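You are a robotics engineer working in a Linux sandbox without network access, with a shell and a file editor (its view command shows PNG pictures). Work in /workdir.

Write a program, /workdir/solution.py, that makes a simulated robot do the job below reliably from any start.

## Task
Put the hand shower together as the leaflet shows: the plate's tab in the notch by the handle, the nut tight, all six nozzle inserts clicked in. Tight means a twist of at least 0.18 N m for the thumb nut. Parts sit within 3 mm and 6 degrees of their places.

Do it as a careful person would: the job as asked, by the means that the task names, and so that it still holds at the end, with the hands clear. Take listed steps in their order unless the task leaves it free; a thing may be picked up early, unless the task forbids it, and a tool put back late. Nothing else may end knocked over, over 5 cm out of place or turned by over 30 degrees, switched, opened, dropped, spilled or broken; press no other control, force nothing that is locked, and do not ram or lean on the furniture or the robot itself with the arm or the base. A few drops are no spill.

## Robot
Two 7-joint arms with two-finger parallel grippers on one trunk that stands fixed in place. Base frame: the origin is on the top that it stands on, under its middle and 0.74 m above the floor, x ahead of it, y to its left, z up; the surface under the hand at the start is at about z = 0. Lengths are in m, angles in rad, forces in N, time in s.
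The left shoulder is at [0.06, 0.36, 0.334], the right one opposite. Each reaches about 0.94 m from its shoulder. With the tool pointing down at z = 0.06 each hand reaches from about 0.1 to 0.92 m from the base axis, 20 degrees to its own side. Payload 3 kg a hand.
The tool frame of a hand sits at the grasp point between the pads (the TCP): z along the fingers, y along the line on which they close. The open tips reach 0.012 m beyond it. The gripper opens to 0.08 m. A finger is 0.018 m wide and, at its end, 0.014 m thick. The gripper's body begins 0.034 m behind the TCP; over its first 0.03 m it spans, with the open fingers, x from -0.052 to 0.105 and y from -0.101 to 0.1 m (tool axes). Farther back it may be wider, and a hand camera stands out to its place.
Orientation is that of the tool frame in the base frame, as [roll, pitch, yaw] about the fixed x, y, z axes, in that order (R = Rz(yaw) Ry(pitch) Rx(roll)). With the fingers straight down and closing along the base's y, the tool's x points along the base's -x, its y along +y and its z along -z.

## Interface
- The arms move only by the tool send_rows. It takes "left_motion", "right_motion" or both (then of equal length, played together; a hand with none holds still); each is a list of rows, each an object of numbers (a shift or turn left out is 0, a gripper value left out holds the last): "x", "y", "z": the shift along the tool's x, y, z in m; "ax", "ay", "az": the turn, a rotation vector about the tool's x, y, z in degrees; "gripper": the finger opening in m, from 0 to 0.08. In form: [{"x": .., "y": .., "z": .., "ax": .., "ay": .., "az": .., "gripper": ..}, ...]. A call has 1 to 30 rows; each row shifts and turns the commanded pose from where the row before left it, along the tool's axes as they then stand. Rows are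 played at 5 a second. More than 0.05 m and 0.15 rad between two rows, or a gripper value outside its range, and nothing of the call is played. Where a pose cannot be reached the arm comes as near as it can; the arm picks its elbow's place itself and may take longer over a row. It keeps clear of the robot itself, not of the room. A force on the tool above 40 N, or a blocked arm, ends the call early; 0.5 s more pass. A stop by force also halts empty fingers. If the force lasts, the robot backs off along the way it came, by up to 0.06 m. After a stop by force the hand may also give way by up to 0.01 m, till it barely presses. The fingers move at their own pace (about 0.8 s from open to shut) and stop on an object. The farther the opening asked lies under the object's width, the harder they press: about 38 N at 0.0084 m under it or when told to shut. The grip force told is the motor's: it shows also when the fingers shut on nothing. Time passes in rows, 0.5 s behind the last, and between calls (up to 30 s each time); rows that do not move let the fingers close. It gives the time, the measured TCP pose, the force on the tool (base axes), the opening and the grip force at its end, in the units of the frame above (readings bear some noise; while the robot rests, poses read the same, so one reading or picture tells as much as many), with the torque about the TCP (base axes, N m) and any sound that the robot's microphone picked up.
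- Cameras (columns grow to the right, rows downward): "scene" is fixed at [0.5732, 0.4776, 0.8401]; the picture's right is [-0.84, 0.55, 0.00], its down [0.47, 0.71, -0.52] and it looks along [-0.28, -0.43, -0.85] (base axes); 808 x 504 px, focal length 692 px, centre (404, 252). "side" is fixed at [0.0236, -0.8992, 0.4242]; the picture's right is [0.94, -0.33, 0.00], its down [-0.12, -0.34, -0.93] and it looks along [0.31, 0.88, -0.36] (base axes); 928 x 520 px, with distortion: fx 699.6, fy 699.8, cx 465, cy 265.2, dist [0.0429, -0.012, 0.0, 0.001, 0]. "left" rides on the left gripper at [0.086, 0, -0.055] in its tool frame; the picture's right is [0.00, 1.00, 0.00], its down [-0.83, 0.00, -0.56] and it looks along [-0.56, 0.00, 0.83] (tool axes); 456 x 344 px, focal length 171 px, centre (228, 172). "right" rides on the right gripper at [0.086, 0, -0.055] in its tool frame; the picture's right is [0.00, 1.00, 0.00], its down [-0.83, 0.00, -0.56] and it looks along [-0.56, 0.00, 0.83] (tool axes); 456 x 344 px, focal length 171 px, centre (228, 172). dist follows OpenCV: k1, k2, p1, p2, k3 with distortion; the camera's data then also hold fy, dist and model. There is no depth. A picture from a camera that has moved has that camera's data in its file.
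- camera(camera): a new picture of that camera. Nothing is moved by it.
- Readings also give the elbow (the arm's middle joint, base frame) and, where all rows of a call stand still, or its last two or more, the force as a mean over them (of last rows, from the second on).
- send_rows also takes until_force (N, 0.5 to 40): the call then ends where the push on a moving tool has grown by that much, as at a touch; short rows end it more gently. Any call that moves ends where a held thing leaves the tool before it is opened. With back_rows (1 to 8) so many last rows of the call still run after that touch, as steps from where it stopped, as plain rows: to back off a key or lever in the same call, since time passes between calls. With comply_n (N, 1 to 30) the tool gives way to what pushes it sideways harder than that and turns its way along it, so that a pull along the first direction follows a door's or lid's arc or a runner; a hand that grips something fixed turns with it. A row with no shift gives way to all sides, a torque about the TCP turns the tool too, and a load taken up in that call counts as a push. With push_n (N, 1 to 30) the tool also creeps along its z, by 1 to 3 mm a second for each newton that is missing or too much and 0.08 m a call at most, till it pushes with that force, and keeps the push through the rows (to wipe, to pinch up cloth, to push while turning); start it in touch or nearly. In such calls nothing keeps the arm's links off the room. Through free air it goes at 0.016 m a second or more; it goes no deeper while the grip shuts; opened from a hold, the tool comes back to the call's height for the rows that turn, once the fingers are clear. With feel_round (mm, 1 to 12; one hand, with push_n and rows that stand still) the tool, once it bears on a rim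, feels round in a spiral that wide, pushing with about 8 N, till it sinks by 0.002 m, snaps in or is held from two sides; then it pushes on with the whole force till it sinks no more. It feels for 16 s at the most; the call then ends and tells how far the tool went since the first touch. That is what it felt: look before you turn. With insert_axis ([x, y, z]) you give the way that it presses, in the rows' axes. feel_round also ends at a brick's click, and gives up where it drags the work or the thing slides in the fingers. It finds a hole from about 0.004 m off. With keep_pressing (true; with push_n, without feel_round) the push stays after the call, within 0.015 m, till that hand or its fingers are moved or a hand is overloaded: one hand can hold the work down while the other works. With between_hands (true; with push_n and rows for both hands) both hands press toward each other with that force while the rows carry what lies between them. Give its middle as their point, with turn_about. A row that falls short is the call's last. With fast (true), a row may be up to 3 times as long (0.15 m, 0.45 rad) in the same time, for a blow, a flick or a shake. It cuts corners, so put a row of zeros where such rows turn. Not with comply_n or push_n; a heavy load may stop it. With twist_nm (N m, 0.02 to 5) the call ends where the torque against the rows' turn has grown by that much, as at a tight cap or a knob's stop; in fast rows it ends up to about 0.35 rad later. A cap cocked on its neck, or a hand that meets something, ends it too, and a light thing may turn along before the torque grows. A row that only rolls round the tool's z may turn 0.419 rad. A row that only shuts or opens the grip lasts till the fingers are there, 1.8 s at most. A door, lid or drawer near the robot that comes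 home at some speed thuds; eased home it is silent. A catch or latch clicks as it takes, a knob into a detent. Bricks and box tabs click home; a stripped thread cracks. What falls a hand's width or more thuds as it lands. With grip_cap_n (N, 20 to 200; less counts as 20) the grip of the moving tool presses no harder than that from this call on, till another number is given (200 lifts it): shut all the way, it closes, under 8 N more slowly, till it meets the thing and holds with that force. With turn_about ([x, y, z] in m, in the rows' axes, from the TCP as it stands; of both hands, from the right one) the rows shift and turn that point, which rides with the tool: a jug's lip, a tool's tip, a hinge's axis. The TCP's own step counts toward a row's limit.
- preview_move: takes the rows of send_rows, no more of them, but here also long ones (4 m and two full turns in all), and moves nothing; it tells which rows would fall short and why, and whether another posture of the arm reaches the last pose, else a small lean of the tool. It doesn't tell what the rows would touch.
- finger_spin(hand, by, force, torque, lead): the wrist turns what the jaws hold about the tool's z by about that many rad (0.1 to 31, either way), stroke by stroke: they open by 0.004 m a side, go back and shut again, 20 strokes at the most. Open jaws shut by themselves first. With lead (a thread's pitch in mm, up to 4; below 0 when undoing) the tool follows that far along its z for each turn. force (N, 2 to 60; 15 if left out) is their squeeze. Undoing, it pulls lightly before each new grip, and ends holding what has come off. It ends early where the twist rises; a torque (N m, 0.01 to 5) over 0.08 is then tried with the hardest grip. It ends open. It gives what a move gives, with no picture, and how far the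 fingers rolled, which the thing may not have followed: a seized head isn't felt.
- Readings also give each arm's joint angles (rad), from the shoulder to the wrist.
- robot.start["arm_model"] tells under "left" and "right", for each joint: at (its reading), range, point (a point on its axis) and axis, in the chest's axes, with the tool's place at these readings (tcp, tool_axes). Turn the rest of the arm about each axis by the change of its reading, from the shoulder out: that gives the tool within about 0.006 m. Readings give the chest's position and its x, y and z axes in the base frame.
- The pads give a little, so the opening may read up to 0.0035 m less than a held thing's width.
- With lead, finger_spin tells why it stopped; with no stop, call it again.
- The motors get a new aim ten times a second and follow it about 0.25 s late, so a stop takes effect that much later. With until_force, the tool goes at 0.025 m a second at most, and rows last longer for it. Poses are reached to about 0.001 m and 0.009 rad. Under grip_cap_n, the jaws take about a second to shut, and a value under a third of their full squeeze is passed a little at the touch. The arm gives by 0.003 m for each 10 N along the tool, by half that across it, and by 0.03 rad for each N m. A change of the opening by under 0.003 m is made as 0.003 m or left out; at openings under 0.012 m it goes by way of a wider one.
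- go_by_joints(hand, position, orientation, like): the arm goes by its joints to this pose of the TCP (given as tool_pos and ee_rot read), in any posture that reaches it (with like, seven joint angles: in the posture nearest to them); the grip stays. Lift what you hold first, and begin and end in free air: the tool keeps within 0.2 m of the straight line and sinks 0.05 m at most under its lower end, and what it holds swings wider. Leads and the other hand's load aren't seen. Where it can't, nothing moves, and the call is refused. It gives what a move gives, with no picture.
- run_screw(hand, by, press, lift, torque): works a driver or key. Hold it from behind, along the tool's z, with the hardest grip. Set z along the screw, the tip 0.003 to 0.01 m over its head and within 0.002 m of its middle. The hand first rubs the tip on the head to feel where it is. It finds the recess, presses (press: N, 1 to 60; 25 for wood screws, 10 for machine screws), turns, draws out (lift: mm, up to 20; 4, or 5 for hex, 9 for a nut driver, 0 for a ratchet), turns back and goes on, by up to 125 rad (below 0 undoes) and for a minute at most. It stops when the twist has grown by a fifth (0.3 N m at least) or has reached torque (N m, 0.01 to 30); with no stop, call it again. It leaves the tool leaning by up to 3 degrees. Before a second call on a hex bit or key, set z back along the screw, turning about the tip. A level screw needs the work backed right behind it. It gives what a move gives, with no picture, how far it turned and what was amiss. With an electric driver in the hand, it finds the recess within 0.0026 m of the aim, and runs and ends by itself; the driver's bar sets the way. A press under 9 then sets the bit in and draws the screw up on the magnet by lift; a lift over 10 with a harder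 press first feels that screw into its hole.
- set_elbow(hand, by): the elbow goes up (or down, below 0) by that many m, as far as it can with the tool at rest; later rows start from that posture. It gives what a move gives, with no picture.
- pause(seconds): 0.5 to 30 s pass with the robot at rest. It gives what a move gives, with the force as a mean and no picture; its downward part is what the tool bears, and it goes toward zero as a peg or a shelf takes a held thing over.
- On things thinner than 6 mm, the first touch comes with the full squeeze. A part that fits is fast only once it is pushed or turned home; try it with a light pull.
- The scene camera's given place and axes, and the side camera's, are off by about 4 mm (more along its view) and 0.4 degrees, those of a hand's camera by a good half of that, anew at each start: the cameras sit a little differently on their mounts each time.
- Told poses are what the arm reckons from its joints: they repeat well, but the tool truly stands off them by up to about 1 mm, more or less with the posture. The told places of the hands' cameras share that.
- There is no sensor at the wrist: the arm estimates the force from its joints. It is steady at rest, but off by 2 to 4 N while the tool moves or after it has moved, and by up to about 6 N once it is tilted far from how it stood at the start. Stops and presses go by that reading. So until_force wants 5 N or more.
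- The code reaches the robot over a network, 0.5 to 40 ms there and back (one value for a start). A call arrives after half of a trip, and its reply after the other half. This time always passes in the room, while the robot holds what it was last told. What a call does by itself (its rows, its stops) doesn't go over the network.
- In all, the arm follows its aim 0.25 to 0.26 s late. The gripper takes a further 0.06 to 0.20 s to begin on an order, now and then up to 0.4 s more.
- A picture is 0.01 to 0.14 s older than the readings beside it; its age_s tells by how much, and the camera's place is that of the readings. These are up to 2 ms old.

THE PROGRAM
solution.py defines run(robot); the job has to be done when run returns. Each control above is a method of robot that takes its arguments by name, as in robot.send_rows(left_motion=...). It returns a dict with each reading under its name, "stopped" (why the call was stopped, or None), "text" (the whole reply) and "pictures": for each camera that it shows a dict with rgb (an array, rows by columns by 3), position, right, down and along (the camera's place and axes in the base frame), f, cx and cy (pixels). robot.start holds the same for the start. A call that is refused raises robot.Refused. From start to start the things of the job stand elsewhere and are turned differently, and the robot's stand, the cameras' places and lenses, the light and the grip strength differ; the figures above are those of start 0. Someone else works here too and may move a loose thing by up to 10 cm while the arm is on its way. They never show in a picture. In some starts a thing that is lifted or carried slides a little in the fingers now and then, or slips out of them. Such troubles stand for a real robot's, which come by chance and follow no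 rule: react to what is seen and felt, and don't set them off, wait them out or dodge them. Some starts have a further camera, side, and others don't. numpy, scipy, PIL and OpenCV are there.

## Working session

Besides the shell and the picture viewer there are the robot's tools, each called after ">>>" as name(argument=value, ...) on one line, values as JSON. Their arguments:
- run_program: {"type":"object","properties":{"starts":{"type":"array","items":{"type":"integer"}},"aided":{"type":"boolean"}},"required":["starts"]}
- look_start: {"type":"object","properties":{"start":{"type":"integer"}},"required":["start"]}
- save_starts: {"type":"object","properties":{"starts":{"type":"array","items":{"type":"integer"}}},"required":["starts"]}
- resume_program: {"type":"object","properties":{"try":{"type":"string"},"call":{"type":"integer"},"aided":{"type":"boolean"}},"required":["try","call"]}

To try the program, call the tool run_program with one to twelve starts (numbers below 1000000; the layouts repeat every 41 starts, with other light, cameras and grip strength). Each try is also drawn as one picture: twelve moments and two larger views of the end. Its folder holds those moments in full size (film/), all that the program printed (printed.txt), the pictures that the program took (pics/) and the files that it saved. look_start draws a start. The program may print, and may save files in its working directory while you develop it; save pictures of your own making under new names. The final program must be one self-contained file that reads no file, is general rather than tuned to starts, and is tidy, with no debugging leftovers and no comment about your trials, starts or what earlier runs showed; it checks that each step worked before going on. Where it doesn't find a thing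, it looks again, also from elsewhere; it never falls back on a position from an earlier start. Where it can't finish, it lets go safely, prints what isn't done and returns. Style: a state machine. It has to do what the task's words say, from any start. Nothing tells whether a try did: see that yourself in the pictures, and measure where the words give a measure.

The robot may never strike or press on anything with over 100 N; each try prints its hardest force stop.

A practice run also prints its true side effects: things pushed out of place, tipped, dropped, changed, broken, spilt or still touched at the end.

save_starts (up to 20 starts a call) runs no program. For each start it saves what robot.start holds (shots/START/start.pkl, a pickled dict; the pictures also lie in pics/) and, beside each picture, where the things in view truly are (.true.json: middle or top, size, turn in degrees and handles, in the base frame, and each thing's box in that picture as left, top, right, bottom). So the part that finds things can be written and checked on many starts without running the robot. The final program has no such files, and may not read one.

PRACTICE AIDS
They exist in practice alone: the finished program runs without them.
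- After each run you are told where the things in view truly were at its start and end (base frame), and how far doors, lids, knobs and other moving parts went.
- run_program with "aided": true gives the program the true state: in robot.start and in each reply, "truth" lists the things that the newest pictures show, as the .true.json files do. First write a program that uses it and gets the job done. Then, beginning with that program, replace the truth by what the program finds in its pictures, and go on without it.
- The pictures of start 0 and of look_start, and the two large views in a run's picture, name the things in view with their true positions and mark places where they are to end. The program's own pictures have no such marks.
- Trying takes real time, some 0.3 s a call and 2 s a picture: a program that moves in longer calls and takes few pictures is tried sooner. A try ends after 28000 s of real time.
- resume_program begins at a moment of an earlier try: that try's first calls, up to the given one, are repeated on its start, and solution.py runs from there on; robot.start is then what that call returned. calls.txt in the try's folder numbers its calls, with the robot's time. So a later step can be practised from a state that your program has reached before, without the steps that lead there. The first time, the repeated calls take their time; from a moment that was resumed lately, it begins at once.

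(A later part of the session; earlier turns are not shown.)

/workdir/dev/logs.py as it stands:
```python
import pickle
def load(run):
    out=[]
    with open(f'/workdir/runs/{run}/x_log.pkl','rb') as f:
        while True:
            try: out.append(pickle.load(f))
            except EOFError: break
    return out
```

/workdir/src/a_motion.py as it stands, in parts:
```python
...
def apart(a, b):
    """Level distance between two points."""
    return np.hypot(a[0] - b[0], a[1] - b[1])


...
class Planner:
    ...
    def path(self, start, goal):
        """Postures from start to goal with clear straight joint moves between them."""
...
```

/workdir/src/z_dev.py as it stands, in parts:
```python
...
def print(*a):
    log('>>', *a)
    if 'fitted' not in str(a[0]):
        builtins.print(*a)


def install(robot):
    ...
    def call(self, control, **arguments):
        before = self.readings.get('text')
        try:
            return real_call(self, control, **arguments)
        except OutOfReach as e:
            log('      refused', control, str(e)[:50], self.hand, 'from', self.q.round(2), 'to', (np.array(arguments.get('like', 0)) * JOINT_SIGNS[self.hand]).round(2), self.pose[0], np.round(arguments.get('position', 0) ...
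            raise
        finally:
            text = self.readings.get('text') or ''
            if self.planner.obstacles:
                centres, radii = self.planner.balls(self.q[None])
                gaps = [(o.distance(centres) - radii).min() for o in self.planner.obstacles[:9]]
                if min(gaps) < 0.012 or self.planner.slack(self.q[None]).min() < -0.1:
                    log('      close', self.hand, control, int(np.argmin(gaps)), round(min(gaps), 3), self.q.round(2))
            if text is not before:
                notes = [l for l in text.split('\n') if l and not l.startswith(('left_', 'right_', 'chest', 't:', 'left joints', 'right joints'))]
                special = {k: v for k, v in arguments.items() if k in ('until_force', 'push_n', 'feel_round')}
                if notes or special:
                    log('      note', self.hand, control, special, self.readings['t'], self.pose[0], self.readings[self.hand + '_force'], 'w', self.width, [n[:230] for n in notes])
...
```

```bash
cd /workdir; grep -v "look [0-9]" runs/028_start9/x_dev.txt | cut -c1-260 | head -230
```

```text
== pick nozzle insert t=417.2 cpu=1 turns=0.00
      note left go_by_joints {} 418.8 [0.4258 0.0859 0.1232] [-0.7, -1.4, 1.1] w 0.0459 ['stops so far: 1, the hardest at 54 N']
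      note left go_by_joints {} 420.8 [0.424 0.353 0.151] [-0.3, -1.5, -0.1] w 0.0459 ['stops so far: 1, the hardest at 54 N']
      note left go_by_joints {} 422.6 [0.3999 0.4197 0.3302] [-0.5, -0.7, 1.6] w 0.0459 ['stops so far: 1, the hardest at 54 N']
      note right send_rows {} 423.5 [ 0.2736 -0.0555  0.0233] [-0.4, -0.1, -0.2] w 0.037 ['stops so far: 1, the hardest at 54 N']
      note right send_rows {} 425.9 [ 0.2675 -0.0969  0.0852] [-0.3, 0.2, -0.5] w 0.037 ['stops so far: 1, the hardest at 54 N']
      note right go_by_joints {} 428.1 [ 0.364  -0.1077  0.098 ] [-0.2, 0.6, 0.1] w 0.037 ['stops so far: 1, the hardest at 54 N']
      note right go_by_joints {} 430.0 [ 0.3922 -0.1933  0.0917] [-0.3, 1.0, 0.8] w 0.037 ['stops so far: 1, the hardest at 54 N']
      note right go_by_joints {} 431.9 [ 0.3494 -0.3754  0.0897] [-1.0, 0.5, -0.5] w 0.037 ['stops so far: 1, the hardest at 54 N']
      note right send_rows {} 433.0 [ 0.3479 -0.3749  0.0574] [-1.3, 1.0, -0.3] w 0.037 ['stops so far: 1, the hardest at 54 N']
      note right send_rows {} 433.7 [ 0.3482 -0.3758  0.0575] [-1.7, 0.6, -0.5] w 0.037 ['stops so far: 1, the hardest at 54 N']
      note right send_rows {'until_force': 10} 435.9 [ 0.3487 -0.3754  0.0269] [-1.4, 0.4, -0.6] w 0.037 ['stops so far: 1, the hardest at 54 N']
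      note right send_rows {} 436.8 [ 0.3486 -0.3754  0.0268] [-1.4, 0.4, -0.5] w 0.0178 ['stops so far: 1, the hardest at 54 N']
      note right send_rows {} 437.9 [ 0.3479 -0.3758  0.0895] [-0.1, 0.3, -1.5] w 0.0178 ['stops so far: 1, the hardest at 54 N']
      note right go_by_joints {} 439.7 [ 0.3607 -0.2399  0.1105] [1.1, 0.2, 0.2] w 0.0178 ['stops so far: 1, the hardest at 54 N']
      note right send_rows {} 440.9 [ 0.3588 -0.2394  0.0498] [0.4, -0.5, 0.1] w 0.0178 ['stops so far: 1, the hardest at 54 N']
      note right send_rows {} 441.8 [ 0.3587 -0.2394  0.0497] [0.4, -0.6, 0.0] w 0.0396 ['stops so far: 1, the hardest at 54 N']
      note right send_rows {} 442.7 [ 0.3313 -0.2399  0.0899] [0.5, 0.0, 0.1] w 0.0396 ['stops so far: 1, the hardest at 54 N']
== put_in_hole nozzle insert t=442.7 cpu=2 turns=0.00
== check nozzle insert t=442.7 cpu=2 turns=0.00
      note right go_by_joints {} 445.0 [ 0.4103 -0.0567  0.1233] [0.1, 0.6, 0.2] w 0.0396 ['stops so far: 1, the hardest at 54 N']
      note right go_by_joints {} 447.3 [0.301  0.1578 0.1403] [0.0, -0.8, -0.6] w 0.0396 ['stops so far: 1, the hardest at 54 N']
== pick nozzle insert t=447.3 cpu=2 turns=0.00
== fetch_stray nozzle insert t=447.3 cpu=2 turns=0.00
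      note right send_rows {} 448.3 [0.301  0.1577 0.1404] [0.0, -0.8, -0.6] w 0.0348 ['stops so far: 1, the hardest at 54 N']
      note right go_by_joints {} 449.4 [0.3303 0.1766 0.2207] [0.7, -0.2, -0.1] w 0.0348 ['stops so far: 1, the hardest at 54 N']
      note right go_by_joints {} 451.1 [0.29   0.0062 0.2201] [-0.3, -0.1, -0.3] w 0.0348 ['stops so far: 1, the hardest at 54 N']
      note right go_by_joints {} 453.2 [ 0.2803 -0.1642  0.2207] [0.6, -0.7, -0.6] w 0.0348 ['stops so far: 1, the hardest at 54 N']
      note right go_by_joints {} 455.1 [ 0.3157 -0.2361  0.2595] [-0.7, -0.2, -0.6] w 0.0348 ['stops so far: 1, the hardest at 54 N']
      note right go_by_joints {} 456.9 [ 0.333  -0.304   0.2202] [-0.1, 0.5, -0.3] w 0.0348 ['stops so far: 1, the hardest at 54 N']
      note right go_by_joints {} 459.1 [ 0.2894 -0.5244  0.2203] [-0.4, 0.6, 0.0] w 0.0348 ['stops so far: 1, the hardest at 54 N']
      note right go_by_joints {} 463.0 [ 0.486  -0.4018  0.2065] [0.6, -0.2, 0.1] w 0.0348 ['stops so far: 1, the hardest at 54 N']
      note right go_by_joints {} 465.1 [ 0.3383 -0.2354  0.0856] [1.7, 0.1, -0.8] w 0.0348 ['stops so far: 1, the hardest at 54 N']
      note right go_by_joints {} 467.1 [ 0.3341 -0.2327  0.0852] [0.3, -0.2, 0.2] w 0.0348 ['stops so far: 1, the hardest at 54 N']
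      note right go_by_joints {} 468.9 [ 0.3313 -0.2353  0.0851] [-0.6, 0.1, 0.1] w 0.0348 ['stops so far: 1, the hardest at 54 N']
      note right go_by_joints {} 470.7 [ 0.3293 -0.2374  0.085 ] [0.8, -0.6, -0.2] w 0.0348 ['stops so far: 1, the hardest at 54 N']
      note right go_by_joints {} 473.0 [ 0.3317 -0.2382  0.0844] [0.1, -0.7, 0.0] w 0.0348 ['stops so far: 1, the hardest at 54 N']
      note right go_by_joints {} 475.1 [ 0.3351 -0.2384  0.0847] [-1.1, 0.5, -1.1] w 0.0348 ['stops so far: 1, the hardest at 54 N']
      note right go_by_joints {} 477.3 [ 0.3392 -0.2396  0.0852] [0.1, 0.3, -0.2] w 0.0348 ['stops so far: 1, the hardest at 54 N']
>> 0.839
      note right go_by_joints {} 482.4 [ 0.3356 -0.2726  0.0836] [-0.6, -1.0, -0.4] w 0.0348 ['stops so far: 1, the hardest at 54 N']
      note right send_rows {} 483.4 [ 0.3351 -0.2525  0.0428] [0.3, -1.6, -0.5] w 0.0348 ['stops so far: 1, the hardest at 54 N']
      note right send_rows {} 484.1 [ 0.336  -0.2541  0.0429] [0.8, -1.3, -0.3] w 0.0348 ['stops so far: 1, the hardest at 54 N']
      note right send_rows {} 484.9 [ 0.3357 -0.253   0.0431] [0.3, -1.7, -0.1] w 0.0348 ['stops so far: 1, the hardest at 54 N']
      note right send_rows {'until_force': 10} 487.0 [ 0.3353 -0.2409  0.0153] [1.0, -1.3, -1.1] w 0.0348 ['stops so far: 1, the hardest at 54 N']
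      note right send_rows {} 488.1 [ 0.3353 -0.2409  0.0152] [1.0, -1.2, -1.3] w 0.0178 ['stops so far: 1, the hardest at 54 N']
      note right send_rows {} 489.5 [ 0.3351 -0.2733  0.0834] [-0.1, 0.1, -1.2] w 0.0178 ['stops so far: 1, the hardest at 54 N']
== set_down nozzle insert t=489.5 cpu=7 turns=0.00
      refused go_by_joints it found no way there; nothing moved right from [ 0.14  0.25 -0.2   2.63 -2.35 -0.38  0.76] to [ 0.46  0.36  0.15  2.21 -1.66  0.23 -0.  ] [ 0.3351 -0.2733  0.0834] [0.514 0.008 0.138] load stray insert
      note right go_by_joints {} 491.1 [ 0.4626 -0.1495  0.0926] [0.0, 0.5, 1.1] w 0.0178 ['stops so far: 1, the hardest at 54 N']
      note right go_by_joints {} 492.3 [0.5146 0.0081 0.1381] [0.4, -0.6, -0.6] w 0.0178 ['stops so far: 1, the hardest at 54 N']
      note right go_by_joints {} 494.1 [0.4775 0.1743 0.1401] [1.5, -0.3, -0.1] w 0.0178 ['stops so far: 1, the hardest at 54 N']
      note right go_by_joints {} 495.5 [0.3688 0.2435 0.0831] [0.3, 0.7, -0.4] w 0.0178 ['stops so far: 1, the hardest at 54 N']
      note right send_rows {} 497.1 [0.3982 0.1937 0.0307] [-0.8, -0.8, -0.2] w 0.0178 ['stops so far: 1, the hardest at 54 N']
      note right send_rows {'until_force': 6} 498.4 [0.3991 0.1925 0.0155] [-0.5, -0.2, 0.0] w 0.0178 ['stops so far: 1, the hardest at 54 N']
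      note right send_rows {} 499.3 [0.3987 0.1925 0.0155] [-0.6, 0.1, -0.2] w 0.0278 ['stops so far: 1, the hardest at 54 N']
      note right send_rows {} 501.2 [0.3699 0.2436 0.0837] [0.1, 0.4, -0.7] w 0.0278 ['stops so far: 1, the hardest at 54 N']
== pick nozzle insert t=501.2 cpu=8 turns=0.00
== fetch_stray nozzle insert t=501.2 cpu=8 turns=0.00
      note right send_rows {} 502.3 [0.3697 0.2437 0.0836] [0.1, 0.5, -0.7] w 0.0348 ['stops so far: 1, the hardest at 54 N']
      note right go_by_joints {} 503.9 [0.3834 0.2224 0.079 ] [-0.5, 0.1, -0.4] w 0.0348 ['stops so far: 1, the hardest at 54 N']
      note right go_by_joints {} 505.6 [0.4054 0.1902 0.0851] [-0.5, 0.0, -1.7] w 0.0348 ['stops so far: 1, the hardest at 54 N']
      note right go_by_joints {} 507.2 [0.3925 0.1803 0.0773] [0.6, -0.3, -0.3] w 0.0348 ['stops so far: 1, the hardest at 54 N']
      note right go_by_joints {} 508.8 [0.4006 0.1952 0.0853] [-1.0, -1.2, 0.9] w 0.0348 ['stops so far: 1, the hardest at 54 N']
      note right go_by_joints {} 511.0 [0.4432 0.1657 0.0846] [0.3, 0.6, -0.7] w 0.0348 ['stops so far: 1, the hardest at 54 N']
      note right go_by_joints {} 513.1 [0.5026 0.1665 0.1779] [-0.5, -0.6, -0.8] w 0.0348 ['stops so far: 1, the hardest at 54 N']
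      note right go_by_joints {} 515.0 [0.3986 0.1854 0.0855] [0.5, -0.4, 0.1] w 0.0348 ['stops so far: 1, the hardest at 54 N']
      note right go_by_joints {} 516.1 [0.4001 0.1855 0.085 ] [0.2, 0.1, -1.2] w 0.0348 ['stops so far: 1, the hardest at 54 N']
>> 0.895
      note right go_by_joints {} 521.1 [0.3951 0.1853 0.079 ] [1.1, -1.1, 1.1] w 0.0348 ['stops so far: 1, the hardest at 54 N']
      note right go_by_joints {} 523.2 [0.3966 0.1889 0.0882] [-0.1, 0.1, -1.1] w 0.0348 ['stops so far: 1, the hardest at 54 N']
      note right send_rows {} 524.2 [0.3978 0.1897 0.0432] [0.5, -0.5, 0.0] w 0.0348 ['stops so far: 1, the hardest at 54 N']
      note right send_rows {} 524.9 [0.3976 0.1882 0.0426] [0.5, -0.4, 0.2] w 0.0348 ['stops so far: 1, the hardest at 54 N']
      note right send_rows {} 525.6 [0.3968 0.1894 0.0429] [0.7, -0.5, 0.0] w 0.0348 ['stops so far: 1, the hardest at 54 N']
      note right send_rows {'until_force': 10} 527.8 [0.3977 0.1885 0.0135] [-0.8, -0.3, -0.3] w 0.0348 ['stops so far: 1, the hardest at 54 N']
      note right send_rows {} 528.7 [0.3975 0.1885 0.0135] [-1.0, -0.5, -0.6] w 0.0192 ['stops so far: 1, the hardest at 54 N']
      note right send_rows {} 529.8 [0.3976 0.1885 0.0883] [0.6, -0.1, -0.7] w 0.0192 ['stops so far: 1, the hardest at 54 N']
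== set_down nozzle insert t=529.8 cpu=11 turns=0.00
      note right go_by_joints {} 530.7 [0.3996 0.1901 0.0878] [0.7, 0.5, 0.3] w 0.0192 ['stops so far: 1, the hardest at 54 N']
      note right send_rows {} 531.7 [0.4009 0.1905 0.0285] [-0.1, 0.8, -1.2] w 0.0192 ['stops so far: 1, the hardest at 54 N']
      note right send_rows {'until_force': 6} 533.4 [0.3991 0.1895 0.0131] [-0.7, -0.6, 0.2] w 0.0192 ['stops so far: 1, the hardest at 54 N', "stopped in row 4 (right hand): the force on the tool changed by as much as was asked; the commanded pose now lies on
      note right send_rows {} 534.4 [0.3991 0.1895 0.0131] [-0.8, -0.6, 0.1] w 0.0292 ['stops so far: 1, the hardest at 54 N']
      note right send_rows {} 535.7 [0.4    0.1888 0.0877] [0.4, 0.4, -0.9] w 0.0292 ['stops so far: 1, the hardest at 54 N']
== pick nozzle insert t=535.7 cpu=11 turns=0.00
== fetch_stray nozzle insert t=535.7 cpu=11 turns=0.00
      note right send_rows {} 536.8 [0.3995 0.1894 0.088 ] [0.1, 0.0, -0.5] w 0.034 ['stops so far: 1, the hardest at 54 N']
      note right go_by_joints {} 537.6 [0.403  0.1937 0.0856] [0.2, -0.3, -0.3] w 0.034 ['stops so far: 1, the hardest at 54 N']
      note right go_by_joints {} 539.1 [0.4001 0.1953 0.0853] [-0.3, -0.1, -0.7] w 0.034 ['stops so far: 1, the hardest at 54 N']
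      note right go_by_joints {} 541.0 [0.3831 0.1763 0.0894] [1.0, 0.1, -0.2] w 0.034 ['stops so far: 1, the hardest at 54 N']
      note right go_by_joints {} 542.5 [0.3758 0.1844 0.0754] [-0.5, -0.3, -0.6] w 0.034 ['stops so far: 1, the hardest at 54 N']
      note right go_by_joints {} 544.1 [0.3857 0.1991 0.0857] [0.2, -0.3, -1.2] w 0.034 ['stops so far: 1, the hardest at 54 N']
      note right go_by_joints {} 545.9 [0.3984 0.1851 0.0853] [-0.8, -0.3, -0.6] w 0.034 ['stops so far: 1, the hardest at 54 N']
      note right go_by_joints {} 547.0 [0.4    0.185  0.0853] [-0.5, -0.2, -0.3] w 0.034 ['stops so far: 1, the hardest at 54 N']
>> 0.89
      note right go_by_joints {} 550.9 [0.4026 0.1869 0.0879] [-0.5, -0.5, -1.2] w 0.034 ['stops so far: 1, the hardest at 54 N']
      note right send_rows {} 551.8 [0.4013 0.1864 0.0427] [0.6, 0.0, -0.5] w 0.034 ['stops so far: 1, the hardest at 54 N']
      note right send_rows {} 552.5 [0.4022 0.1872 0.0431] [0.9, 0.1, -0.4] w 0.034 ['stops so far: 1, the hardest at 54 N']
      note right send_rows {'until_force': 10} 554.7 [0.4018 0.1861 0.0131] [0.5, 0.5, -0.4] w 0.034 ['stops so far: 1, the hardest at 54 N']
      note right send_rows {} 555.6 [0.4019 0.186  0.0131] [0.3, 0.5, -0.6] w 0.0189 ['stops so far: 1, the hardest at 54 N']
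      note right send_rows {} 556.7 [0.402  0.1856 0.0878] [0.7, -0.6, -0.7] w 0.0189 ['stops so far: 1, the hardest at 54 N']
== set_down nozzle insert t=556.7 cpu=14 turns=0.00
      note right go_by_joints {} 557.6 [0.4001 0.1901 0.0883] [0.2, -0.5, -0.3] w 0.0189 ['stops so far: 1, the hardest at 54 N']
      note right send_rows {} 558.8 [0.3998 0.1904 0.0279] [0.3, 0.5, 1.2] w 0.0189 ['stops so far: 1, the hardest at 54 N']
      note right send_rows {'until_force': 6} 560.1 [0.4005 0.1895 0.0126] [0.2, 0.0, 0.4] w 0.0189 ['stops so far: 1, the hardest at 54 N']
      note right send_rows {} 561.0 [0.4004 0.1895 0.0131] [0.2, -0.2, 0.4] w 0.0289 ['stops so far: 1, the hardest at 54 N']
      note right send_rows {} 562.4 [0.4004 0.1893 0.0877] [-0.1, -0.3, -0.3] w 0.0289 ['stops so far: 1, the hardest at 54 N']
== pick nozzle insert t=562.4 cpu=15 turns=0.00
== fetch_stray nozzle insert t=562.4 cpu=15 turns=0.00
      note right send_rows {} 563.3 [0.4003 0.1892 0.0879] [-0.1, -0.1, -0.2] w 0.0348 ['stops so far: 1, the hardest at 54 N']
      note right go_by_joints {} 565.0 [0.3994 0.1854 0.0764] [-0.2, 0.1, -0.7] w 0.0348 ['stops so far: 1, the hardest at 54 N']
      note right go_by_joints {} 566.9 [0.4049 0.1901 0.085 ] [0.4, -0.7, -0.6] w 0.0348 ['stops so far: 1, the hardest at 54 N']
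      note right go_by_joints {} 568.5 [0.3744 0.1986 0.0772] [0.7, -0.3, -0.6] w 0.0348 ['stops so far: 1, the hardest at 54 N']
      note right go_by_joints {} 570.1 [0.4002 0.1948 0.0849] [-0.1, -0.6, -0.6] w 0.0348 ['stops so far: 1, the hardest at 54 N']
      note right go_by_joints {} 571.9 [0.3971 0.2074 0.1375] [0.6, 1.1, -0.1] w 0.0348 ['stops so far: 1, the hardest at 54 N']
      note right go_by_joints {} 574.0 [0.3746 0.1887 0.081 ] [-0.3, -1.0, 0.4] w 0.0348 ['stops so far: 1, the hardest at 54 N']
      note right go_by_joints {} 576.1 [0.3991 0.1858 0.0852] [0.6, -1.2, -0.5] w 0.0348 ['stops so far: 1, the hardest at 54 N']
      note right go_by_joints {} 577.2 [0.4    0.1851 0.0853] [1.1, 0.2, -0.4] w 0.0348 ['stops so far: 1, the hardest at 54 N']
>> 0.853
      note right go_by_joints {} 582.1 [0.3999 0.185  0.0803] [0.1, -0.6, -0.8] w 0.0348 ['stops so far: 1, the hardest at 54 N']
      note right go_by_joints {} 584.3 [0.405  0.1903 0.0883] [-0.9, -0.5, -1.1] w 0.0348 ['stops so far: 1, the hardest at 54 N']
      note right send_rows {} 585.2 [0.4051 0.1907 0.0432] [-0.3, -0.6, -0.3] w 0.0348 ['stops so far: 1, the hardest at 54 N']
      note right send_rows {'until_force': 10} 587.4 [0.4049 0.1904 0.0126] [0.1, -0.1, 1.0] w 0.0348 ['stops so far: 1, the hardest at 54 N']
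      note right send_rows {} 588.5 [0.405  0.1904 0.0125] [0.6, -0.4, 1.3] w 0.0192 ['stops so far: 1, the hardest at 54 N']
      note right send_rows {} 590.0 [0.405  0.1899 0.0872] [0.8, -0.7, -0.7] w 0.0192 ['stops so far: 1, the hardest at 54 N']
== set_down nozzle insert t=590.0 cpu=18 turns=0.00
      note right go_by_joints {} 590.9 [0.4001 0.1905 0.0888] [1.1, -0.7, -0.7] w 0.0192 ['stops so far: 1, the hardest at 54 N']
      note right send_rows {} 592.1 [0.3999 0.1892 0.027 ] [-0.5, -0.7, 1.1] w 0.0192 ['stops so far: 1, the hardest at 54 N']
      note right send_rows {'until_force': 6} 593.4 [0.4002 0.1903 0.0137] [-0.1, 0.3, 0.6] w 0.0192 ['stops so far: 1, the hardest at 54 N']
      note right send_rows {} 594.3 [0.4001 0.1903 0.0136] [-0.1, 0.2, 0.7] w 0.0292 ['stops so far: 1, the hardest at 54 N']
      note right send_rows {} 595.4 [0.3999 0.1899 0.0881] [-0.1, 0.6, -1.6] w 0.0292 ['stops so far: 1, the hardest at 54 N']
== pick nozzle insert t=595.4 cpu=18 turns=0.00
== fetch_stray nozzle insert t=595.4 cpu=18 turns=0.00
      note right send_rows {} 596.4 [0.4    0.1901 0.0881] [0.0, 0.5, -1.4] w 0.0344 ['stops so far: 1, the hardest at 54 N']
      note right go_by_joints {} 597.1 [0.4037 0.1936 0.0853] [-0.2, -0.6, -0.7] w 0.0344 ['stops so far: 1, the hardest at 54 N']
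      note right go_by_joints {} 598.7 [0.4003 0.1949 0.0848] [-0.1, -0.1, -0.7] w 0.0344 ['stops so far: 1, the hardest at 54 N']
      note right go_by_joints {} 600.6 [0.3448 0.2145 0.0937] [0.9, -1.1, -1.4] w 0.0344 ['stops so far: 1, the hardest at 54 N']
      note right go_by_joints {} 602.4 [0.3017 0.2357 0.1126] [1.1, -1.0, -0.8] w 0.0344 ['stops so far: 1, the hardest at 54 N']
      note right go_by_joints {} 604.2 [0.2681 0.2603 0.1423] [0.0, -1.6, -0.8] w 0.0344 ['stops so far: 1, the hardest at 54 N']
      note right go_by_joints {} 606.1 [0.3988 0.1854 0.0849] [-0.1, 0.1, -1.2] w 0.0344 ['stops so far: 1, the hardest at 54 N']
      note right go_by_joints {} 607.2 [0.3998 0.1855 0.0858] [-0.4, -0.2, -0.7] w 0.0344 ['stops so far: 1, the hardest at 54 N']
>> 0.851
      note right go_by_joints {} 611.7 [0.3961 0.2022 0.0781] [-0.2, -0.7, 0.6] w 0.0344 ['stops so far: 1, the hardest at 54 N']
      note right go_by_joints {} 613.6 [0.4019 0.212  0.0763] [-0.2, 0.3, -1.3] w 0.0344 ['stops so far: 1, the hardest at 54 N']
      note right go_by_joints {} 615.4 [0.4187 0.2148 0.0839] [0.9, -1.0, -0.7] w 0.0344 ['stops so far: 1, the hardest at 54 N']
      note right send_rows {} 616.3 [0.4097 0.1989 0.0436] [0.6, -0.1, -0.8] w 0.0344 ['stops so far: 1, the hardest at 54 N']
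      note right send_rows {} 617.0 [0.409  0.1978 0.0418] [0.3, 0.0, -1.3] w 0.0344 ['stops so far: 1, the hardest at 54 N']
      note right send_rows {} 617.8 [0.4093 0.1988 0.0432] [0.5, -0.2, -1.1] w 0.0344 ['stops so far: 1, the hardest at 54 N']
      note right send_rows {'until_force': 10} 619.9 [0.4034 0.1876 0.0153] [-0.1, -0.4, -0.5] w 0.0344 ['stops so far: 1, the hardest at 54 N']
      note right send_rows {} 620.8 [0.4033 0.1876 0.0152] [0.1, -0.4, -0.3] w 0.0189 ['stops so far: 1, the hardest at 54 N']
      note right send_rows {} 622.2 [0.4192 0.2149 0.0835] [0.0, -0.4, -0.5] w 0.0185 ['stops so far: 1, the hardest at 54 N']
== set_down nozzle insert t=622.2 cpu=21 turns=0.00
      note right go_by_joints {} 624.2 [0.3908 0.2139 0.0757] [1.5, -0.6, -0.6] w 0.0185 ['stops so far: 1, the hardest at 54 N']
      note right go_by_joints {} 625.9 [0.3646 0.214  0.0793] [0.9, -0.6, -0.8] w 0.0185 ['stops so far: 1, the hardest at 54 N']
      note right go_by_joints {} 627.7 [0.3688 0.2442 0.083 ] [1.0, -0.3, -0.7] w 0.0185 ['stops so far: 1, the hardest at 54 N']
      note right send_rows {} 629.8 [0.3983 0.1928 0.0302] [0.3, 0.8, -1.0] w 0.0185 ['stops so far: 1, the hardest at 54 N']
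      note right send_rows {'until_force': 6} 631.2 [0.3989 0.1926 0.0168] [0.7, 0.0, 2.2] w 0.0185 ['stops so far: 1, the hardest at 54 N']
      note right send_rows {} 632.1 [0.3987 0.1926 0.0155] [1.0, 0.5, -0.3] w 0.0285 ['stops so far: 1, the hardest at 54 N']
      note right send_rows {} 633.9 [0.3687 0.2439 0.0834] [0.0, 0.1, -1.1] w 0.0285 ['stops so far: 1, the hardest at 54 N']
== pick nozzle insert t=633.9 cpu=21 turns=0.00
== fetch_stray nozzle insert t=633.9 cpu=21 turns=0.00
      note right send_rows {} 634.6 [0.3688 0.2439 0.0834] [0.0, 0.1, -1.1] w 0.0348 ['stops so far: 1, the hardest at 54 N']
      note right go_by_joints {} 636.6 [0.3582 0.2291 0.0765] [-0.4, 0.5, -0.4] w 0.0348 ['stops so far: 1, the hardest at 54 N']
      note right go_by_joints {} 638.5 [0.4049 0.1903 0.0847] [-0.3, 0.1, -0.6] w 0.0348 ['stops so far: 1, the hardest at 54 N']
      note right go_by_joints {} 640.1 [0.3951 0.1894 0.0773] [0.1, 0.9, 0.5] w 0.0348 ['stops so far: 1, the hardest at 54 N']
      note right go_by_joints {} 641.7 [0.3995 0.1949 0.0851] [-0.2, 0.0, -1.7] w 0.0348 ['stops so far: 1, the hardest at 54 N']
      note right go_by_joints {} 644.0 [0.3767 0.1996 0.0895] [0.5, 0.8, -0.2] w 0.0348 ['stops so far: 1, the hardest at 54 N']
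      note right go_by_joints {} 646.1 [0.3927 0.223  0.1853] [0.2, 0.0, 0.4] w 0.0348 ['stops so far: 1, the hardest at 54 N']
      note right go_by_joints {} 647.9 [0.3978 0.186  0.0849] [0.1, 0.1, -0.7] w 0.0348 ['stops so far: 1, the hardest at 54 N']
      note right go_by_joints {} 649.0 [0.3993 0.1858 0.0847] [-0.5, -0.1, -0.7] w 0.0348 ['stops so far: 1, the hardest at 54 N']
>> 0.828
      note right go_by_joints {} 652.8 [0.4    0.1891 0.0881] [-0.2, -0.4, -0.8] w 0.0348 ['stops so far: 1, the hardest at 54 N']
      note right send_rows {} 653.8 [0.4002 0.1881 0.0423] [0.8, 0.7, -0.3] w 0.0348 ['stops so far: 1, the hardest at 54 N']
      note right send_rows {} 654.5 [0.4004 0.1889 0.0436] [0.5, 0.5, -0.5] w 0.0348 ['stops so far: 1, the hardest at 54 N']
      note right send_rows {} 655.2 [0.4006 0.1886 0.0428] [0.4, 0.1, -0.4] w 0.0348 ['stops so far: 1, the hardest at 54 N']
      note right send_rows {'until_force': 10} 657.4 [0.4009 0.1881 0.0131] [-0.1, -0.5, -0.3] w 0.0348 ['stops so far: 1, the hardest at 54 N']
      note right send_rows {} 658.3 [0.4009 0.1881 0.0131] [0.0, -0.6, -0.3] w 0.0192 ['stops so far: 1, the hardest at 54 N']
      note right send_rows {} 659.4 [0.4006 0.1885 0.0883] [-0.3, 0.0, -1.4] w 0.0192 ['stops so far: 1, the hardest at 54 N']
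== set_down nozzle insert t=659.4 cpu=24 turns=0.00
      note right go_by_joints {} 660.5 [0.3998 0.1903 0.0879] [-0.2, -0.1, -1.4] w 0.0192 ['stops so far: 1, the hardest at 54 N']
      note right send_rows {} 661.5 [0.4004 0.1902 0.0282] [-0.1, -0.4, 0.5] w 0.0192 ['stops so far: 1, the hardest at 54 N']
      note right send_rows {'until_force': 6} 662.8 [0.3996 0.1894 0.0137] [0.5, 0.3, 0.6] w 0.0192 ['stops so far: 1, the hardest at 54 N']
      note right send_rows {} 663.7 [0.3993 0.1895 0.0136] [0.4, 0.3, 0.6] w 0.0292 ['stops so far: 1, the hardest at 54 N']
      note right send_rows {} 665.1 [0.3992 0.1897 0.0879] [0.0, -0.3, -0.8] w 0.0292 ['stops so far: 1, the hardest at 54 N']
== pick nozzle insert t=665.1 cpu=25 turns=0.00
== fetch_stray nozzle insert t=665.1 cpu=25 turns=0.00
      note right send_rows {} 665.8 [0.3997 0.1899 0.088 ] [-0.3, -0.2, -0.5] w 0.0344 ['stops so far: 1, the hardest at 54 N']
      note right go_by_joints {} 667.6 [0.3984 0.1874 0.0777] [-0.4, 0.7, -0.2] w 0.0344 ['stops so far: 1, the hardest at 54 N']
      note right go_by_joints {} 669.4 [0.4049 0.1903 0.0849] [0.5, -0.1, -2.1] w 0.0344 ['stops so far: 1, the hardest at 54 N']
      note right go_by_joints {} 671.0 [0.412  0.1932 0.0823] [-0.7, 0.1, -1.3] w 0.0344 ['stops so far: 1, the hardest at 54 N']
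      note right go_by_joints {} 672.6 [0.3995 0.1955 0.0851] [1.0, 0.5, -0.7] w 0.0344 ['stops so far: 1, the hardest at 54 N']
      note right go_by_joints {} 674.8 [0.3845 0.1649 0.0804] [-0.3, 0.0, -0.6] w 0.0344 ['stops so far: 1, the hardest at 54 N']
      note right go_by_joints {} 677.0 [0.3884 0.1516 0.0878] [-0.3, 0.1, -1.2] w 0.0344 ['stops so far: 1, the hardest at 54 N']
      note right go_by_joints {} 678.7 [0.3983 0.1851 0.0853] [0.2, -0.4, -0.6] w 0.0344 ['stops so far: 1, the hardest at 54 N']
      note right go_by_joints {} 679.8 [0.4001 0.1853 0.0849] [-0.2, 0.0, 0.0] w 0.0344 ['stops so far: 1, the hardest at 54 N']
>> 0.839
      note right go_by_joints {} 684.0 [0.4053 0.2281 0.1818] [-0.7, 0.3, 1.5] w 0.0344 ['stops so far: 1, the hardest at 54 N']
      note right go_by_joints {} 686.6 [0.387 0.232 0.113] [-0.4, 0.9, -0.6] w 0.0344 ['stops so far: 1, the hardest at 54 N']
      note right go_by_joints {} 688.5 [0.3786 0.2328 0.0796] [0.6, -0.1, -0.3] w 0.0344 ['stops so far: 1, the hardest at 54 N']
      note right go_by_joints {} 690.4 [0.3976 0.2282 0.0838] [-0.2, 0.1, -0.1] w 0.0344 ['stops so far: 1, the hardest at 54 N']
      note right send_rows {} 691.5 [0.3973 0.2093 0.0432] [0.8, -0.3, -0.8] w 0.0344 ['stops so far: 1, the hardest at 54 N']
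      note right send_rows {'until_force': 10} 693.7 [0.3983 0.1961 0.0152] [0.6, -0.1, -0.2] w 0.0344 ['stops so far: 1, the hardest at 54 N']
      note right send_rows {} 694.6 [0.3983 0.1961 0.0151] [0.5, -0.2, -0.2] w 0.0192 ['stops so far: 1, the hardest at 54 N']
      note right send_rows {} 695.9 [0.3975 0.2281 0.0841] [0.0, 0.4, -0.5] w 0.0192 ['stops so far: 1, the hardest at 54 N']
== set_down nozzle insert t=695.9 cpu=28 turns=0.00
      note right go_by_joints {} 697.7 [0.4335 0.2069 0.0772] [0.4, 0.5, -0.5] w 0.0192 ['stops so far: 1, the hardest at 54 N']
      note right go_by_joints {} 699.0 [0.4521 0.1992 0.0832] [1.2, 0.0, -0.2] w 0.0 ['stops so far: 1, the hardest at 54 N', 'stopped (right hand): the held thing left the tool; the commanded pose is now the measured one']
>> set_down: the stray insert left the fingers
      note right send_rows {} 699.9 [0.4522 0.1988 0.0821] [0.5, -0.2, -0.6] w 0.01 ['stops so far: 1, the hardest at 54 N']
== set_down nozzle insert t=699.9 cpu=28 turns=0.00
== pick nozzle insert t=699.9 cpu=28 turns=0.00
== fetch_stray nozzle insert t=699.9 cpu=28 turns=0.00
      note right send_rows {} 700.9 [0.4522 0.1988 0.082 ] [0.4, -0.2, -0.7] w 0.034 ['stops so far: 1, the hardest at 54 N']
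>> fetch_stray: a nozzle insert is not in sight
== fetch_stray nozzle insert t=700.9 cpu=28 turns=0.00
      note right go_by_joints {} 703.0 [0.2816 0.1928 0.22  ] [0.5, -0.3, -1.0] w 0.034 ['stops so far: 1, the hardest at 54 N']
      note right go_by_joints {} 705.3 [0.2987 0.0837 0.2204] [-0.5, 0.5, -0.7] w 0.034 ['stops so far: 1, the hardest at 54 N']
      note right go_by_joints {} 707.2 [0.3112 0.0108 0.2288] [-1.0, 0.3, -1.6] w 0.034 ['stops so far: 1, the hardest at 54 N']
      note right go_by_joints {} 709.0 [ 0.3128 -0.0626  0.2287] [-0.9, 0.8, -1.3] w 0.034 ['stops so far: 1, the hardest at 54 N']
      note right go_by_joints {} 710.8 [ 0.3045 -0.1321  0.2201] [0.1, 1.2, -1.5] w 0.034 ['stops so far: 1, the hardest at 54 N']
      note right go_by_joints {} 712.8 [ 0.3421 -0.2401  0.245 ] [0.2, -0.2, 0.4] w 0.034 ['stops so far: 1, the hardest at 54 N']
      note right go_by_joints {} 714.7 [ 0.3365 -0.3244  0.2204] [-0.1, 0.8, -0.4] w 0.034 ['stops so far: 1, the hardest at 54 N']
      note right go_by_joints {} 716.9 [ 0.2935 -0.5348  0.2197] [0.6, 0.8, -1.9] w 0.034 ['stops so far: 1, the hardest at 54 N']
      note right go_by_joints {} 720.8 [ 0.3566 -0.2079  0.1394] [-0.2, -0.8, -1.0] w 0.034 ['stops so far: 1, the hardest at 54 N']
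      note right go_by_joints {} 723.0 [0.445  0.1851 0.085 ] [0.8, -1.6, -0.4] w 0.034 ['stops so far: 1, the hardest at 54 N']
      note right go_by_joints {} 724.3 [0.4388 0.1549 0.0809] [0.4, 0.5, -0.3] w 0.034 ['stops so far: 1, the hardest at 54 N']
      note right go_by_joints {} 725.6 [0.4408 0.1863 0.0849] [0.1, 0.3, -0.4] w 0.034 ['stops so far: 1, the hardest at 54 N']
      note right go_by_joints {} 727.7 [0.3893 0.2293 0.083 ] [0.0, 0.0, 1.0] w 0.034 ['stops so far: 1, the hardest at 54 N']
      note right go_by_joints {} 730.0 [0.4075 0.199  0.0789] [0.2, -0.9, -1.4] w 0.034 ['stops so far: 1, the hardest at 54 N']
      note right go_by_joints {} 732.0 [0.4382 0.1772 0.0847] [-0.3, -0.7, -0.7] w 0.034 ['stops so far: 1, the hardest at 54 N']
      note right go_by_joints {} 733.4 [0.4408 0.176  0.0849] [-0.1, 1.0, -0.9] w 0.034 ['stops so far: 1, the hardest at 54 N']
```

```bash
cd /workdir; grep -n -m1 -B8 -A6 "stops so far" runs/024_start9/x_dev.txt | cut -c1-420; grep -l "stops so far" runs/02*/x_dev.txt
```

```text
runs/028_start9/x_dev.txt
```

```bash
cd /workdir; sed -i "s/if l and not l.startswith(('left_', 'right_', 'chest', 't:', 'left joints', 'right joints'))/if l and not l.startswith(('left_', 'right_', 'chest', 't:', 'left joints', 'right joints', 'stops so far'))/" src/z_dev.py; grep -E "^==|^>>|stopped \(|heard" runs/028_start9/x_dev.txt | sed -E 's/ nozzle insert t=/ /; s/ cpu.*//; s/.stops so far: 1, the hardest at 54 N.,//; s/; the commanded.*//; s/ +note right//' | cut -c1-130 | tr '\n' '|' | cut -c1-9000
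```

```text
== pick 417.2|== put_in_hole 442.7|== check 442.7|== pick 447.3|== fetch_stray 447.3|>> 0.839|== set_down 489.5|== pick 501.2|== fetch_stray 501.2|>> 0.895|== set_down 529.8|== pick 535.7|== fetch_stray 535.7|>> 0.89|== set_down 556.7|== pick 562.4|== fetch_stray 562.4|>> 0.853|== set_down 590.0|== pick 595.4|== fetch_stray 595.4|>> 0.851|== set_down 622.2|== pick 633.9|== fetch_stray 633.9|>> 0.828|== set_down 659.4|== pick 665.1|== fetch_stray 665.1|>> 0.839|== set_down 695.9| go_by_joints {} 699.0 [0.4521 0.1992 0.0832] [1.2, 0.0, -0.2] w 0.0 [ 'stopped (right hand): the held thing left the tool|>> set_down: the stray insert left the fingers|== set_down 699.9|== pick 699.9|== fetch_stray 699.9|>> fetch_stray: a nozzle insert is not in sight|== fetch_stray 700.9|>> 0.847|== put_in_hole 742.8|== check 755.6|== press_home 756.7| send_rows {'push_n': 28} 765.6 [0.3085 0.0771 0.061 ] [-3.5, -8.7, 28.8] w 0.0052 ['heard: snap', 'stops so far: 1, the hardest a|== check 767.4|>> nozzle insert fitted|== pick 769.1|== put_in_hole 792.2|== check 792.2|== pick 796.7|== fetch_stray 796.7|>> 0.786|>> fetch_stray: the right arm finds no way there|== fetch_stray 816.2|>> 0.918|>> fetch_stray: the right arm finds no way there|== fetch_stray 836.2|>> 0.817|== set_down 879.2|== pick 892.0|== fetch_stray 892.0|>> 0.867|== put_in_hole 921.4| send_rows {'push_n': 25} 930.9 [0.3307 0.1104 0.0528] [-3.2, -6.8, 23.1] w 0.0181 ['heard: snap', 'stops so far: 1, the hardest a|== check 934.0|>> nozzle insert fitted|== pick 935.1|== put_in_hole 952.1|== check 952.1|== pick 953.6|== fetch_stray 953.6|>> fetch_stray: a nozzle insert is not in sight|== fetch_stray 954.7|>> 0.809|== set_down 991.7|== pick 998.5|== fetch_stray 998.5|>> 0.878|== put_in_hole 1022.6| send_rows {'push_n': 25}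 1030.9 [0.3151 0.1459 0.0521] [-2.7, -4.8, 23.3] w 0.0185 ['heard: snap', 'stops so far: 1, the hardest |== check 1034.4|>> nozzle insert fitted|== pick 1035.5|== put_in_hole 1050.5|== check 1050.5|== pick 1054.5|== fetch_stray 1054.5|>> fetch_stray: a nozzle insert is not in sight|== fetch_stray 1055.7|>> 0.286|>> fetch_stray: a nozzle insert is not in sight|== fetch_stray 1086.1|>> 0.807|== put_in_hole 1134.3|>> put_in_hole: the nozzle insert left the fingers|== put_in_hole 1138.5|== check 1138.5|== pick 1142.6|== fetch_stray 1142.6|>> fetch_stray: a nozzle insert is not in sight|== fetch_stray 1143.7|>> 0.841|== set_down 1190.9|== pick 1201.0|== fetch_stray 1201.0|>> 0.881|== set_down 1229.5|== pick 1235.3|== fetch_stray 1235.3|>> 0.857|== set_down 1259.9|== pick 1268.9|== fetch_stray 1268.9|>> 0.897|== put_in_hole 1293.7|== check 1305.9|== press_home 1306.8| send_rows {'push_n': 28} 1314.0 [0.2789 0.1524 0.061 ] [-2.1, -7.6, 29.2] w 0.0052 ['heard: snap', 'stops so far: 1, the hardest |== check 1315.6|>> nozzle insert fitted|== pick 1316.5|== put_in_hole 1333.0|== check 1333.0|== pick 1335.4|== fetch_stray 1335.4|>> fetch_stray: a nozzle insert is not in sight|== fetch_stray 1336.4|>> 0.852|>> the stray insert left the fingers|== set_down 1371.4|== pick 1371.4|== fetch_stray 1372.3|>> fetch_stray: a nozzle insert is not in sight|== fetch_stray 1373.4|>> 0.861|== set_down 1420.4|== pick 1431.2|== fetch_stray 1431.2|>> 0.846|== set_down 1458.8|== pick 1469.1|== fetch_stray 1469.1|>> 0.864|== set_down 1496.1|== pick 1501.9|== fetch_stray 1501.9|>> 0.876|== set_down 1525.3|== pick 1530.7|== fetch_stray 1530.7|>> 0.821|== set_down 1553.6|== pick 1562.5|== fetch_stray 1562.5|>> 0.872|== put_in_hole 1588.2| send_rows {'push_n': 25} 1599.6 [0.2563 0.1225 0.052 ] [-1.0, -5.1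, 25.0] w 0.0185 ['heard: snap', 'stops so far: 1, the hardest |== check 1602.6|>> nozzle insert fitted|== pick 1603.7|== put_in_hole 1619.7|== check 1619.7|== pick 1621.3|== fetch_stray 1621.3|>> fetch_stray: a nozzle insert is not in sight|== fetch_stray 1622.4|>> 0.854|>> the stray insert left the fingers|== set_down 1660.8|== pick 1660.8|== fetch_stray 1661.7|>> fetch_stray: a nozzle insert is not in sight|== fetch_stray 1662.8|>> 0.83|== set_down 1694.1|== pick 1703.6|== fetch_stray 1703.6|>> 0.873|== set_down 1733.2|== pick 1739.2|== fetch_stray 1739.2|>> 0.837|== set_down 1763.8|== pick 1773.9|== fetch_stray 1773.9|>> 0.851|== put_in_hole 1800.6| send_rows {'push_n': 25} 1809.7 [0.273  0.089  0.0527] [-2.0, -5.1, 23.1] w 0.0185 ['heard: snap', 'stops so far: 1, the hardest |== check 1813.1|>> nozzle insert fitted|== finish  t=1814.8|>> The hand shower is put together.|
```

```bash
cd /workdir; head -c 600 runs/028_start9/printed.txt; echo; sed -n '1,3p;283,296p' runs/028_start9/calls.txt; echo; sed -n '283,296p' runs/024_start9/calls.txt; diff <(head -291 runs/028_start9/calls.txt) <(head -291 runs/024_start9/calls.txt) | head -20; head -5 runs/027_start9/calls.txt; head -5 runs/027_start9/x_dev.txt | cut -c1-200; grep -il "stop" runs/024_start9/*.txt
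```

```text
0.839
0.895
0.89
0.853
0.851
0.828
0.839
set_down: the stray insert left the fingers
fetch_stray: a nozzle insert is not in sight
0.847
0.786
fetch_stray: the right arm finds no way there
0.918
fetch_stray: the right arm finds no way there
0.817
0.867
fetch_stray: a nozzle insert is not in sight
0.809
0.878
fetch_stray: a nozzle insert is not in sight
0.286
fetch_stray: a nozzle insert is not in sight
0.807
put_in_hole: the nozzle insert left the fingers
fetch_stray: a nozzle insert is not in sight
0.841
0.881
0.857
0.897
fetch_stray: a nozzle insert is not in sight
0.852
the stray insert left
1 0.8 s send_rows
2 2.7 s send_rows
3 3.4 s send_rows
283 406.4 s send_rows
284 408.1 s send_rows
285 409.7 s send_rows
286 412.0 s send_rows
287 412.9 s send_rows
288 413.9 s send_rows
289 414.8 s send_rows
290 415.8 s send_rows
291 417.2 s go_by_joints
292 418.8 s go_by_joints
293 420.8 s go_by_joints
294 422.6 s go_by_joints
295 423.5 s send_rows
296 425.9 s send_rows

283 398.3 s send_rows
284 400.0 s send_rows
285 402.2 s send_rows
286 404.5 s send_rows
287 405.5 s send_rows
288 408.0 s send_rows
289 408.9 s send_rows
290 409.9 s send_rows
291 410.9 s go_by_joints
292 411.0 s camera
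293 413.0 s go_by_joints
294 414.0 s send_rows
295 415.1 s send_rows
296 417.5 s go_by_joints
73,95c73,95
< 73 89.9 s go_by_joints
< 74 91.3 s go_by_joints
< 75 92.9 s go_by_joints
< 76 94.5 s go_by_joints
< 77 94.5 s preview_move
< 78 94.5 s camera
< 79 95.7 s send_rows
< 80 96.5 s send_rows
< 81 97.2 s send_rows
< 82 97.2 s camera
< 83 100.5 s send_rows
< 84 101.5 s send_rows
< 85 102.4 s send_rows
< 86 103.5 s send_rows
< 87 104.5 s go_by_joints
< 88 104.6 s camera
< 89 105.6 s send_rows
< 90 108.0 s go_by_joints
< 91 108.0 s preview_move
1 0.8 s send_rows
2 2.9 s send_rows
3 3.6 s send_rows
4 4.3 s send_rows
5 5.4 s go_by_joints
== start flow disc t=0.0 cpu=1 turns=0.00
== survey_table flow disc t=5.4 cpu=1 turns=0.00
      look 0 ['survey', 'survey_table'] t=7.3
      look 1 ['survey', 'survey_table'] t=11.1
      look 2 ['survey', 'survey_table'] t=12.8
runs/024_start9/x_dev.txt
```

```bash
cd /workdir; cat dev/vis.py | head -60; cat > dev/g1.py <<'E'
import sys; sys.path.insert(0,'/workdir/dev')
from vis import *
L=logs.load(sys.argv[1])
last=None
for e in L:
    if 'find_stray' in e['stack'] or 'looks_at' in e['stack']:
        if 'survey' in e['stack']: continue
        ts=[t for t in e['truth'] or [] if t['name']=='nozzle insert' and apart(t['centre'],e['pose'][0])<.05]
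        s=[(np.round(t['centre'],3).tolist(),round(t['tilt']),round(t['yaw'])) for t in ts]
        if s!=last: print(e['n'],e['t'],s)
        last=s
E
python dev/g1.py 028_start9
```

```text
import sys,time; sys.path.insert(0,'/workdir/dev')
import logs
exec(compile(''.join(open(f'/workdir/src/{f}.py').read() for f in ('a_motion','b_vision')),'sol','exec'))
from geo import save
np.set_printoptions(precision=2,suppress=True,linewidth=200)
HEAD_SHAPE=plate_shape(.04,range(6),HANDLE)
PARTS={p.name:p for p in(DISC,ROTOR,PLATE,RING,NUT,INSERT)}
def true_places(T,name):
    out=[]
    for t in T or []:
        if t['name']==name:
            yaw=np.radians(t['yaw']);back={'shower body':.073,'face plate':.0035}.get(name,0)
            p=at_height(np.array(t['centre'])-back*ray(yaw),t['foot_top_z'][0])
            if name=='leaflet': yaw+=np.pi/2;p=p-.0965*ray(yaw)
            out.append(Place(p,yaw))
    return out
def mounts(L,verbose=False):
    M={}
    for h,name,shape in(('left','face plate',PLATE.shape),('right','shower body',HEAD_SHAPE)):
        E=[e for e in L if e['hand']==h and e['stack'][0]=='calibrate'][-4:]
        M[h]=np.zeros(6)
        if len(E)<4: continue
        t=[p for e in E for p in true_places(e['truth'],name)][-1];pl=Place(at_height(t.point,0),t.yaw);V=[]
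        for e in E:
            v=View(e['pic'],M[h]);p=sight(v,shape,pl,.03)
            if not p: print('no plate',h,e['n']);continue
            V.append(v);M[h],pl=fit_mount(V,shape,[pl]*(len(V)-1)+[p])
        if verbose: print(h,M[h][:3]*1e3,np.degrees(M[h][3:]),'err',(pl.point-t.point)*1e3,round(np.degrees(wrap(pl.yaw-t.yaw)),1),np.array([np.median(abs(v.misses(v.outline(shape.edges,pl,2),pl))) for v in V]),np.array([(v.refine(shape.edges,pl).point-pl.point)[:2]*1e3 for v in V]).ravel())
    return M
def down_axes(e):
    d=np.array(e['pic']['along'])*[1,1,0];d/=np.linalg.norm(d);return np.array([d,np.cross(UP,d)])
RUNS=['022_start0','022_start7','022_start13','022_start22','019_start1']
7 465.1 [([0.336, -0.239, 0.009], 180, -90)]
11 505.6 [([0.396, 0.193, 0.009], 60, 137)]
15 537.6 [([0.401, 0.191, 0.009], 60, 135)]
19 566.9 [([0.404, 0.195, 0.009], 60, 101)]
23 597.1 [([0.401, 0.185, 0.01], 90, -145)]
27 638.5 [([0.406, 0.191, 0.01], 90, 113)]
31 669.4 [([0.4, 0.192, 0.01], 90, 117)]
40 723.0 [([0.438, 0.185, 0.009], 0, -70)]
51 803.7 []
64 854.4 [([0.267, -0.638, 0.009], 60, -97)]
68 894.0 [([0.396, 0.192, 0.009], 0, 19)]
82 969.9 [([0.42, -0.098, 0.009], 0, -56)]
86 1000.4 [([0.398, 0.19, 0.009], 0, 3)]
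100 1076.6 []
108 1109.6 [([0.268, -0.429, 0.009], 180, -60)]
118 1165.4 [([0.368, -0.255, 0.009], 180, 126)]
122 1205.0 [([0.399, 0.193, 0.009], 60, -81)]
126 1237.3 [([0.402, 0.19, 0.009], 60, -51)]
130 1274.0 [([0.403, 0.185, 0.009], 0, -71)]
145 1348.7 [([0.401, -0.383, 0.023], 180, 14)]
154 1396.5 [([0.401, -0.373, 0.024], 136, -7)]
158 1433.2 [([0.4, 0.205, 0.009], 180, 10)]
162 1473.4 [([0.397, 0.214, 0.009], 60, 145)]
166 1503.8 [([0.402, 0.209, 0.009], 60, 142)]
170 1532.4 [([0.415, 0.214, 0.01], 90, 50)]
174 1566.7 [([0.4, 0.211, 0.009], 0, 41)]
188 1640.1 [([0.393, 0.05, 0.009], 60, 48)]
195 1671.9 [([0.421, 0.034, 0.009], 180, 52)]
199 1707.8 [([0.396, 0.214, 0.009], 60, -10)]
203 1740.9 [([0.414, 0.21, 0.01], 90, -157)]
207 1778.2 [([0.399, 0.213, 0.009], 0, -95)]
```

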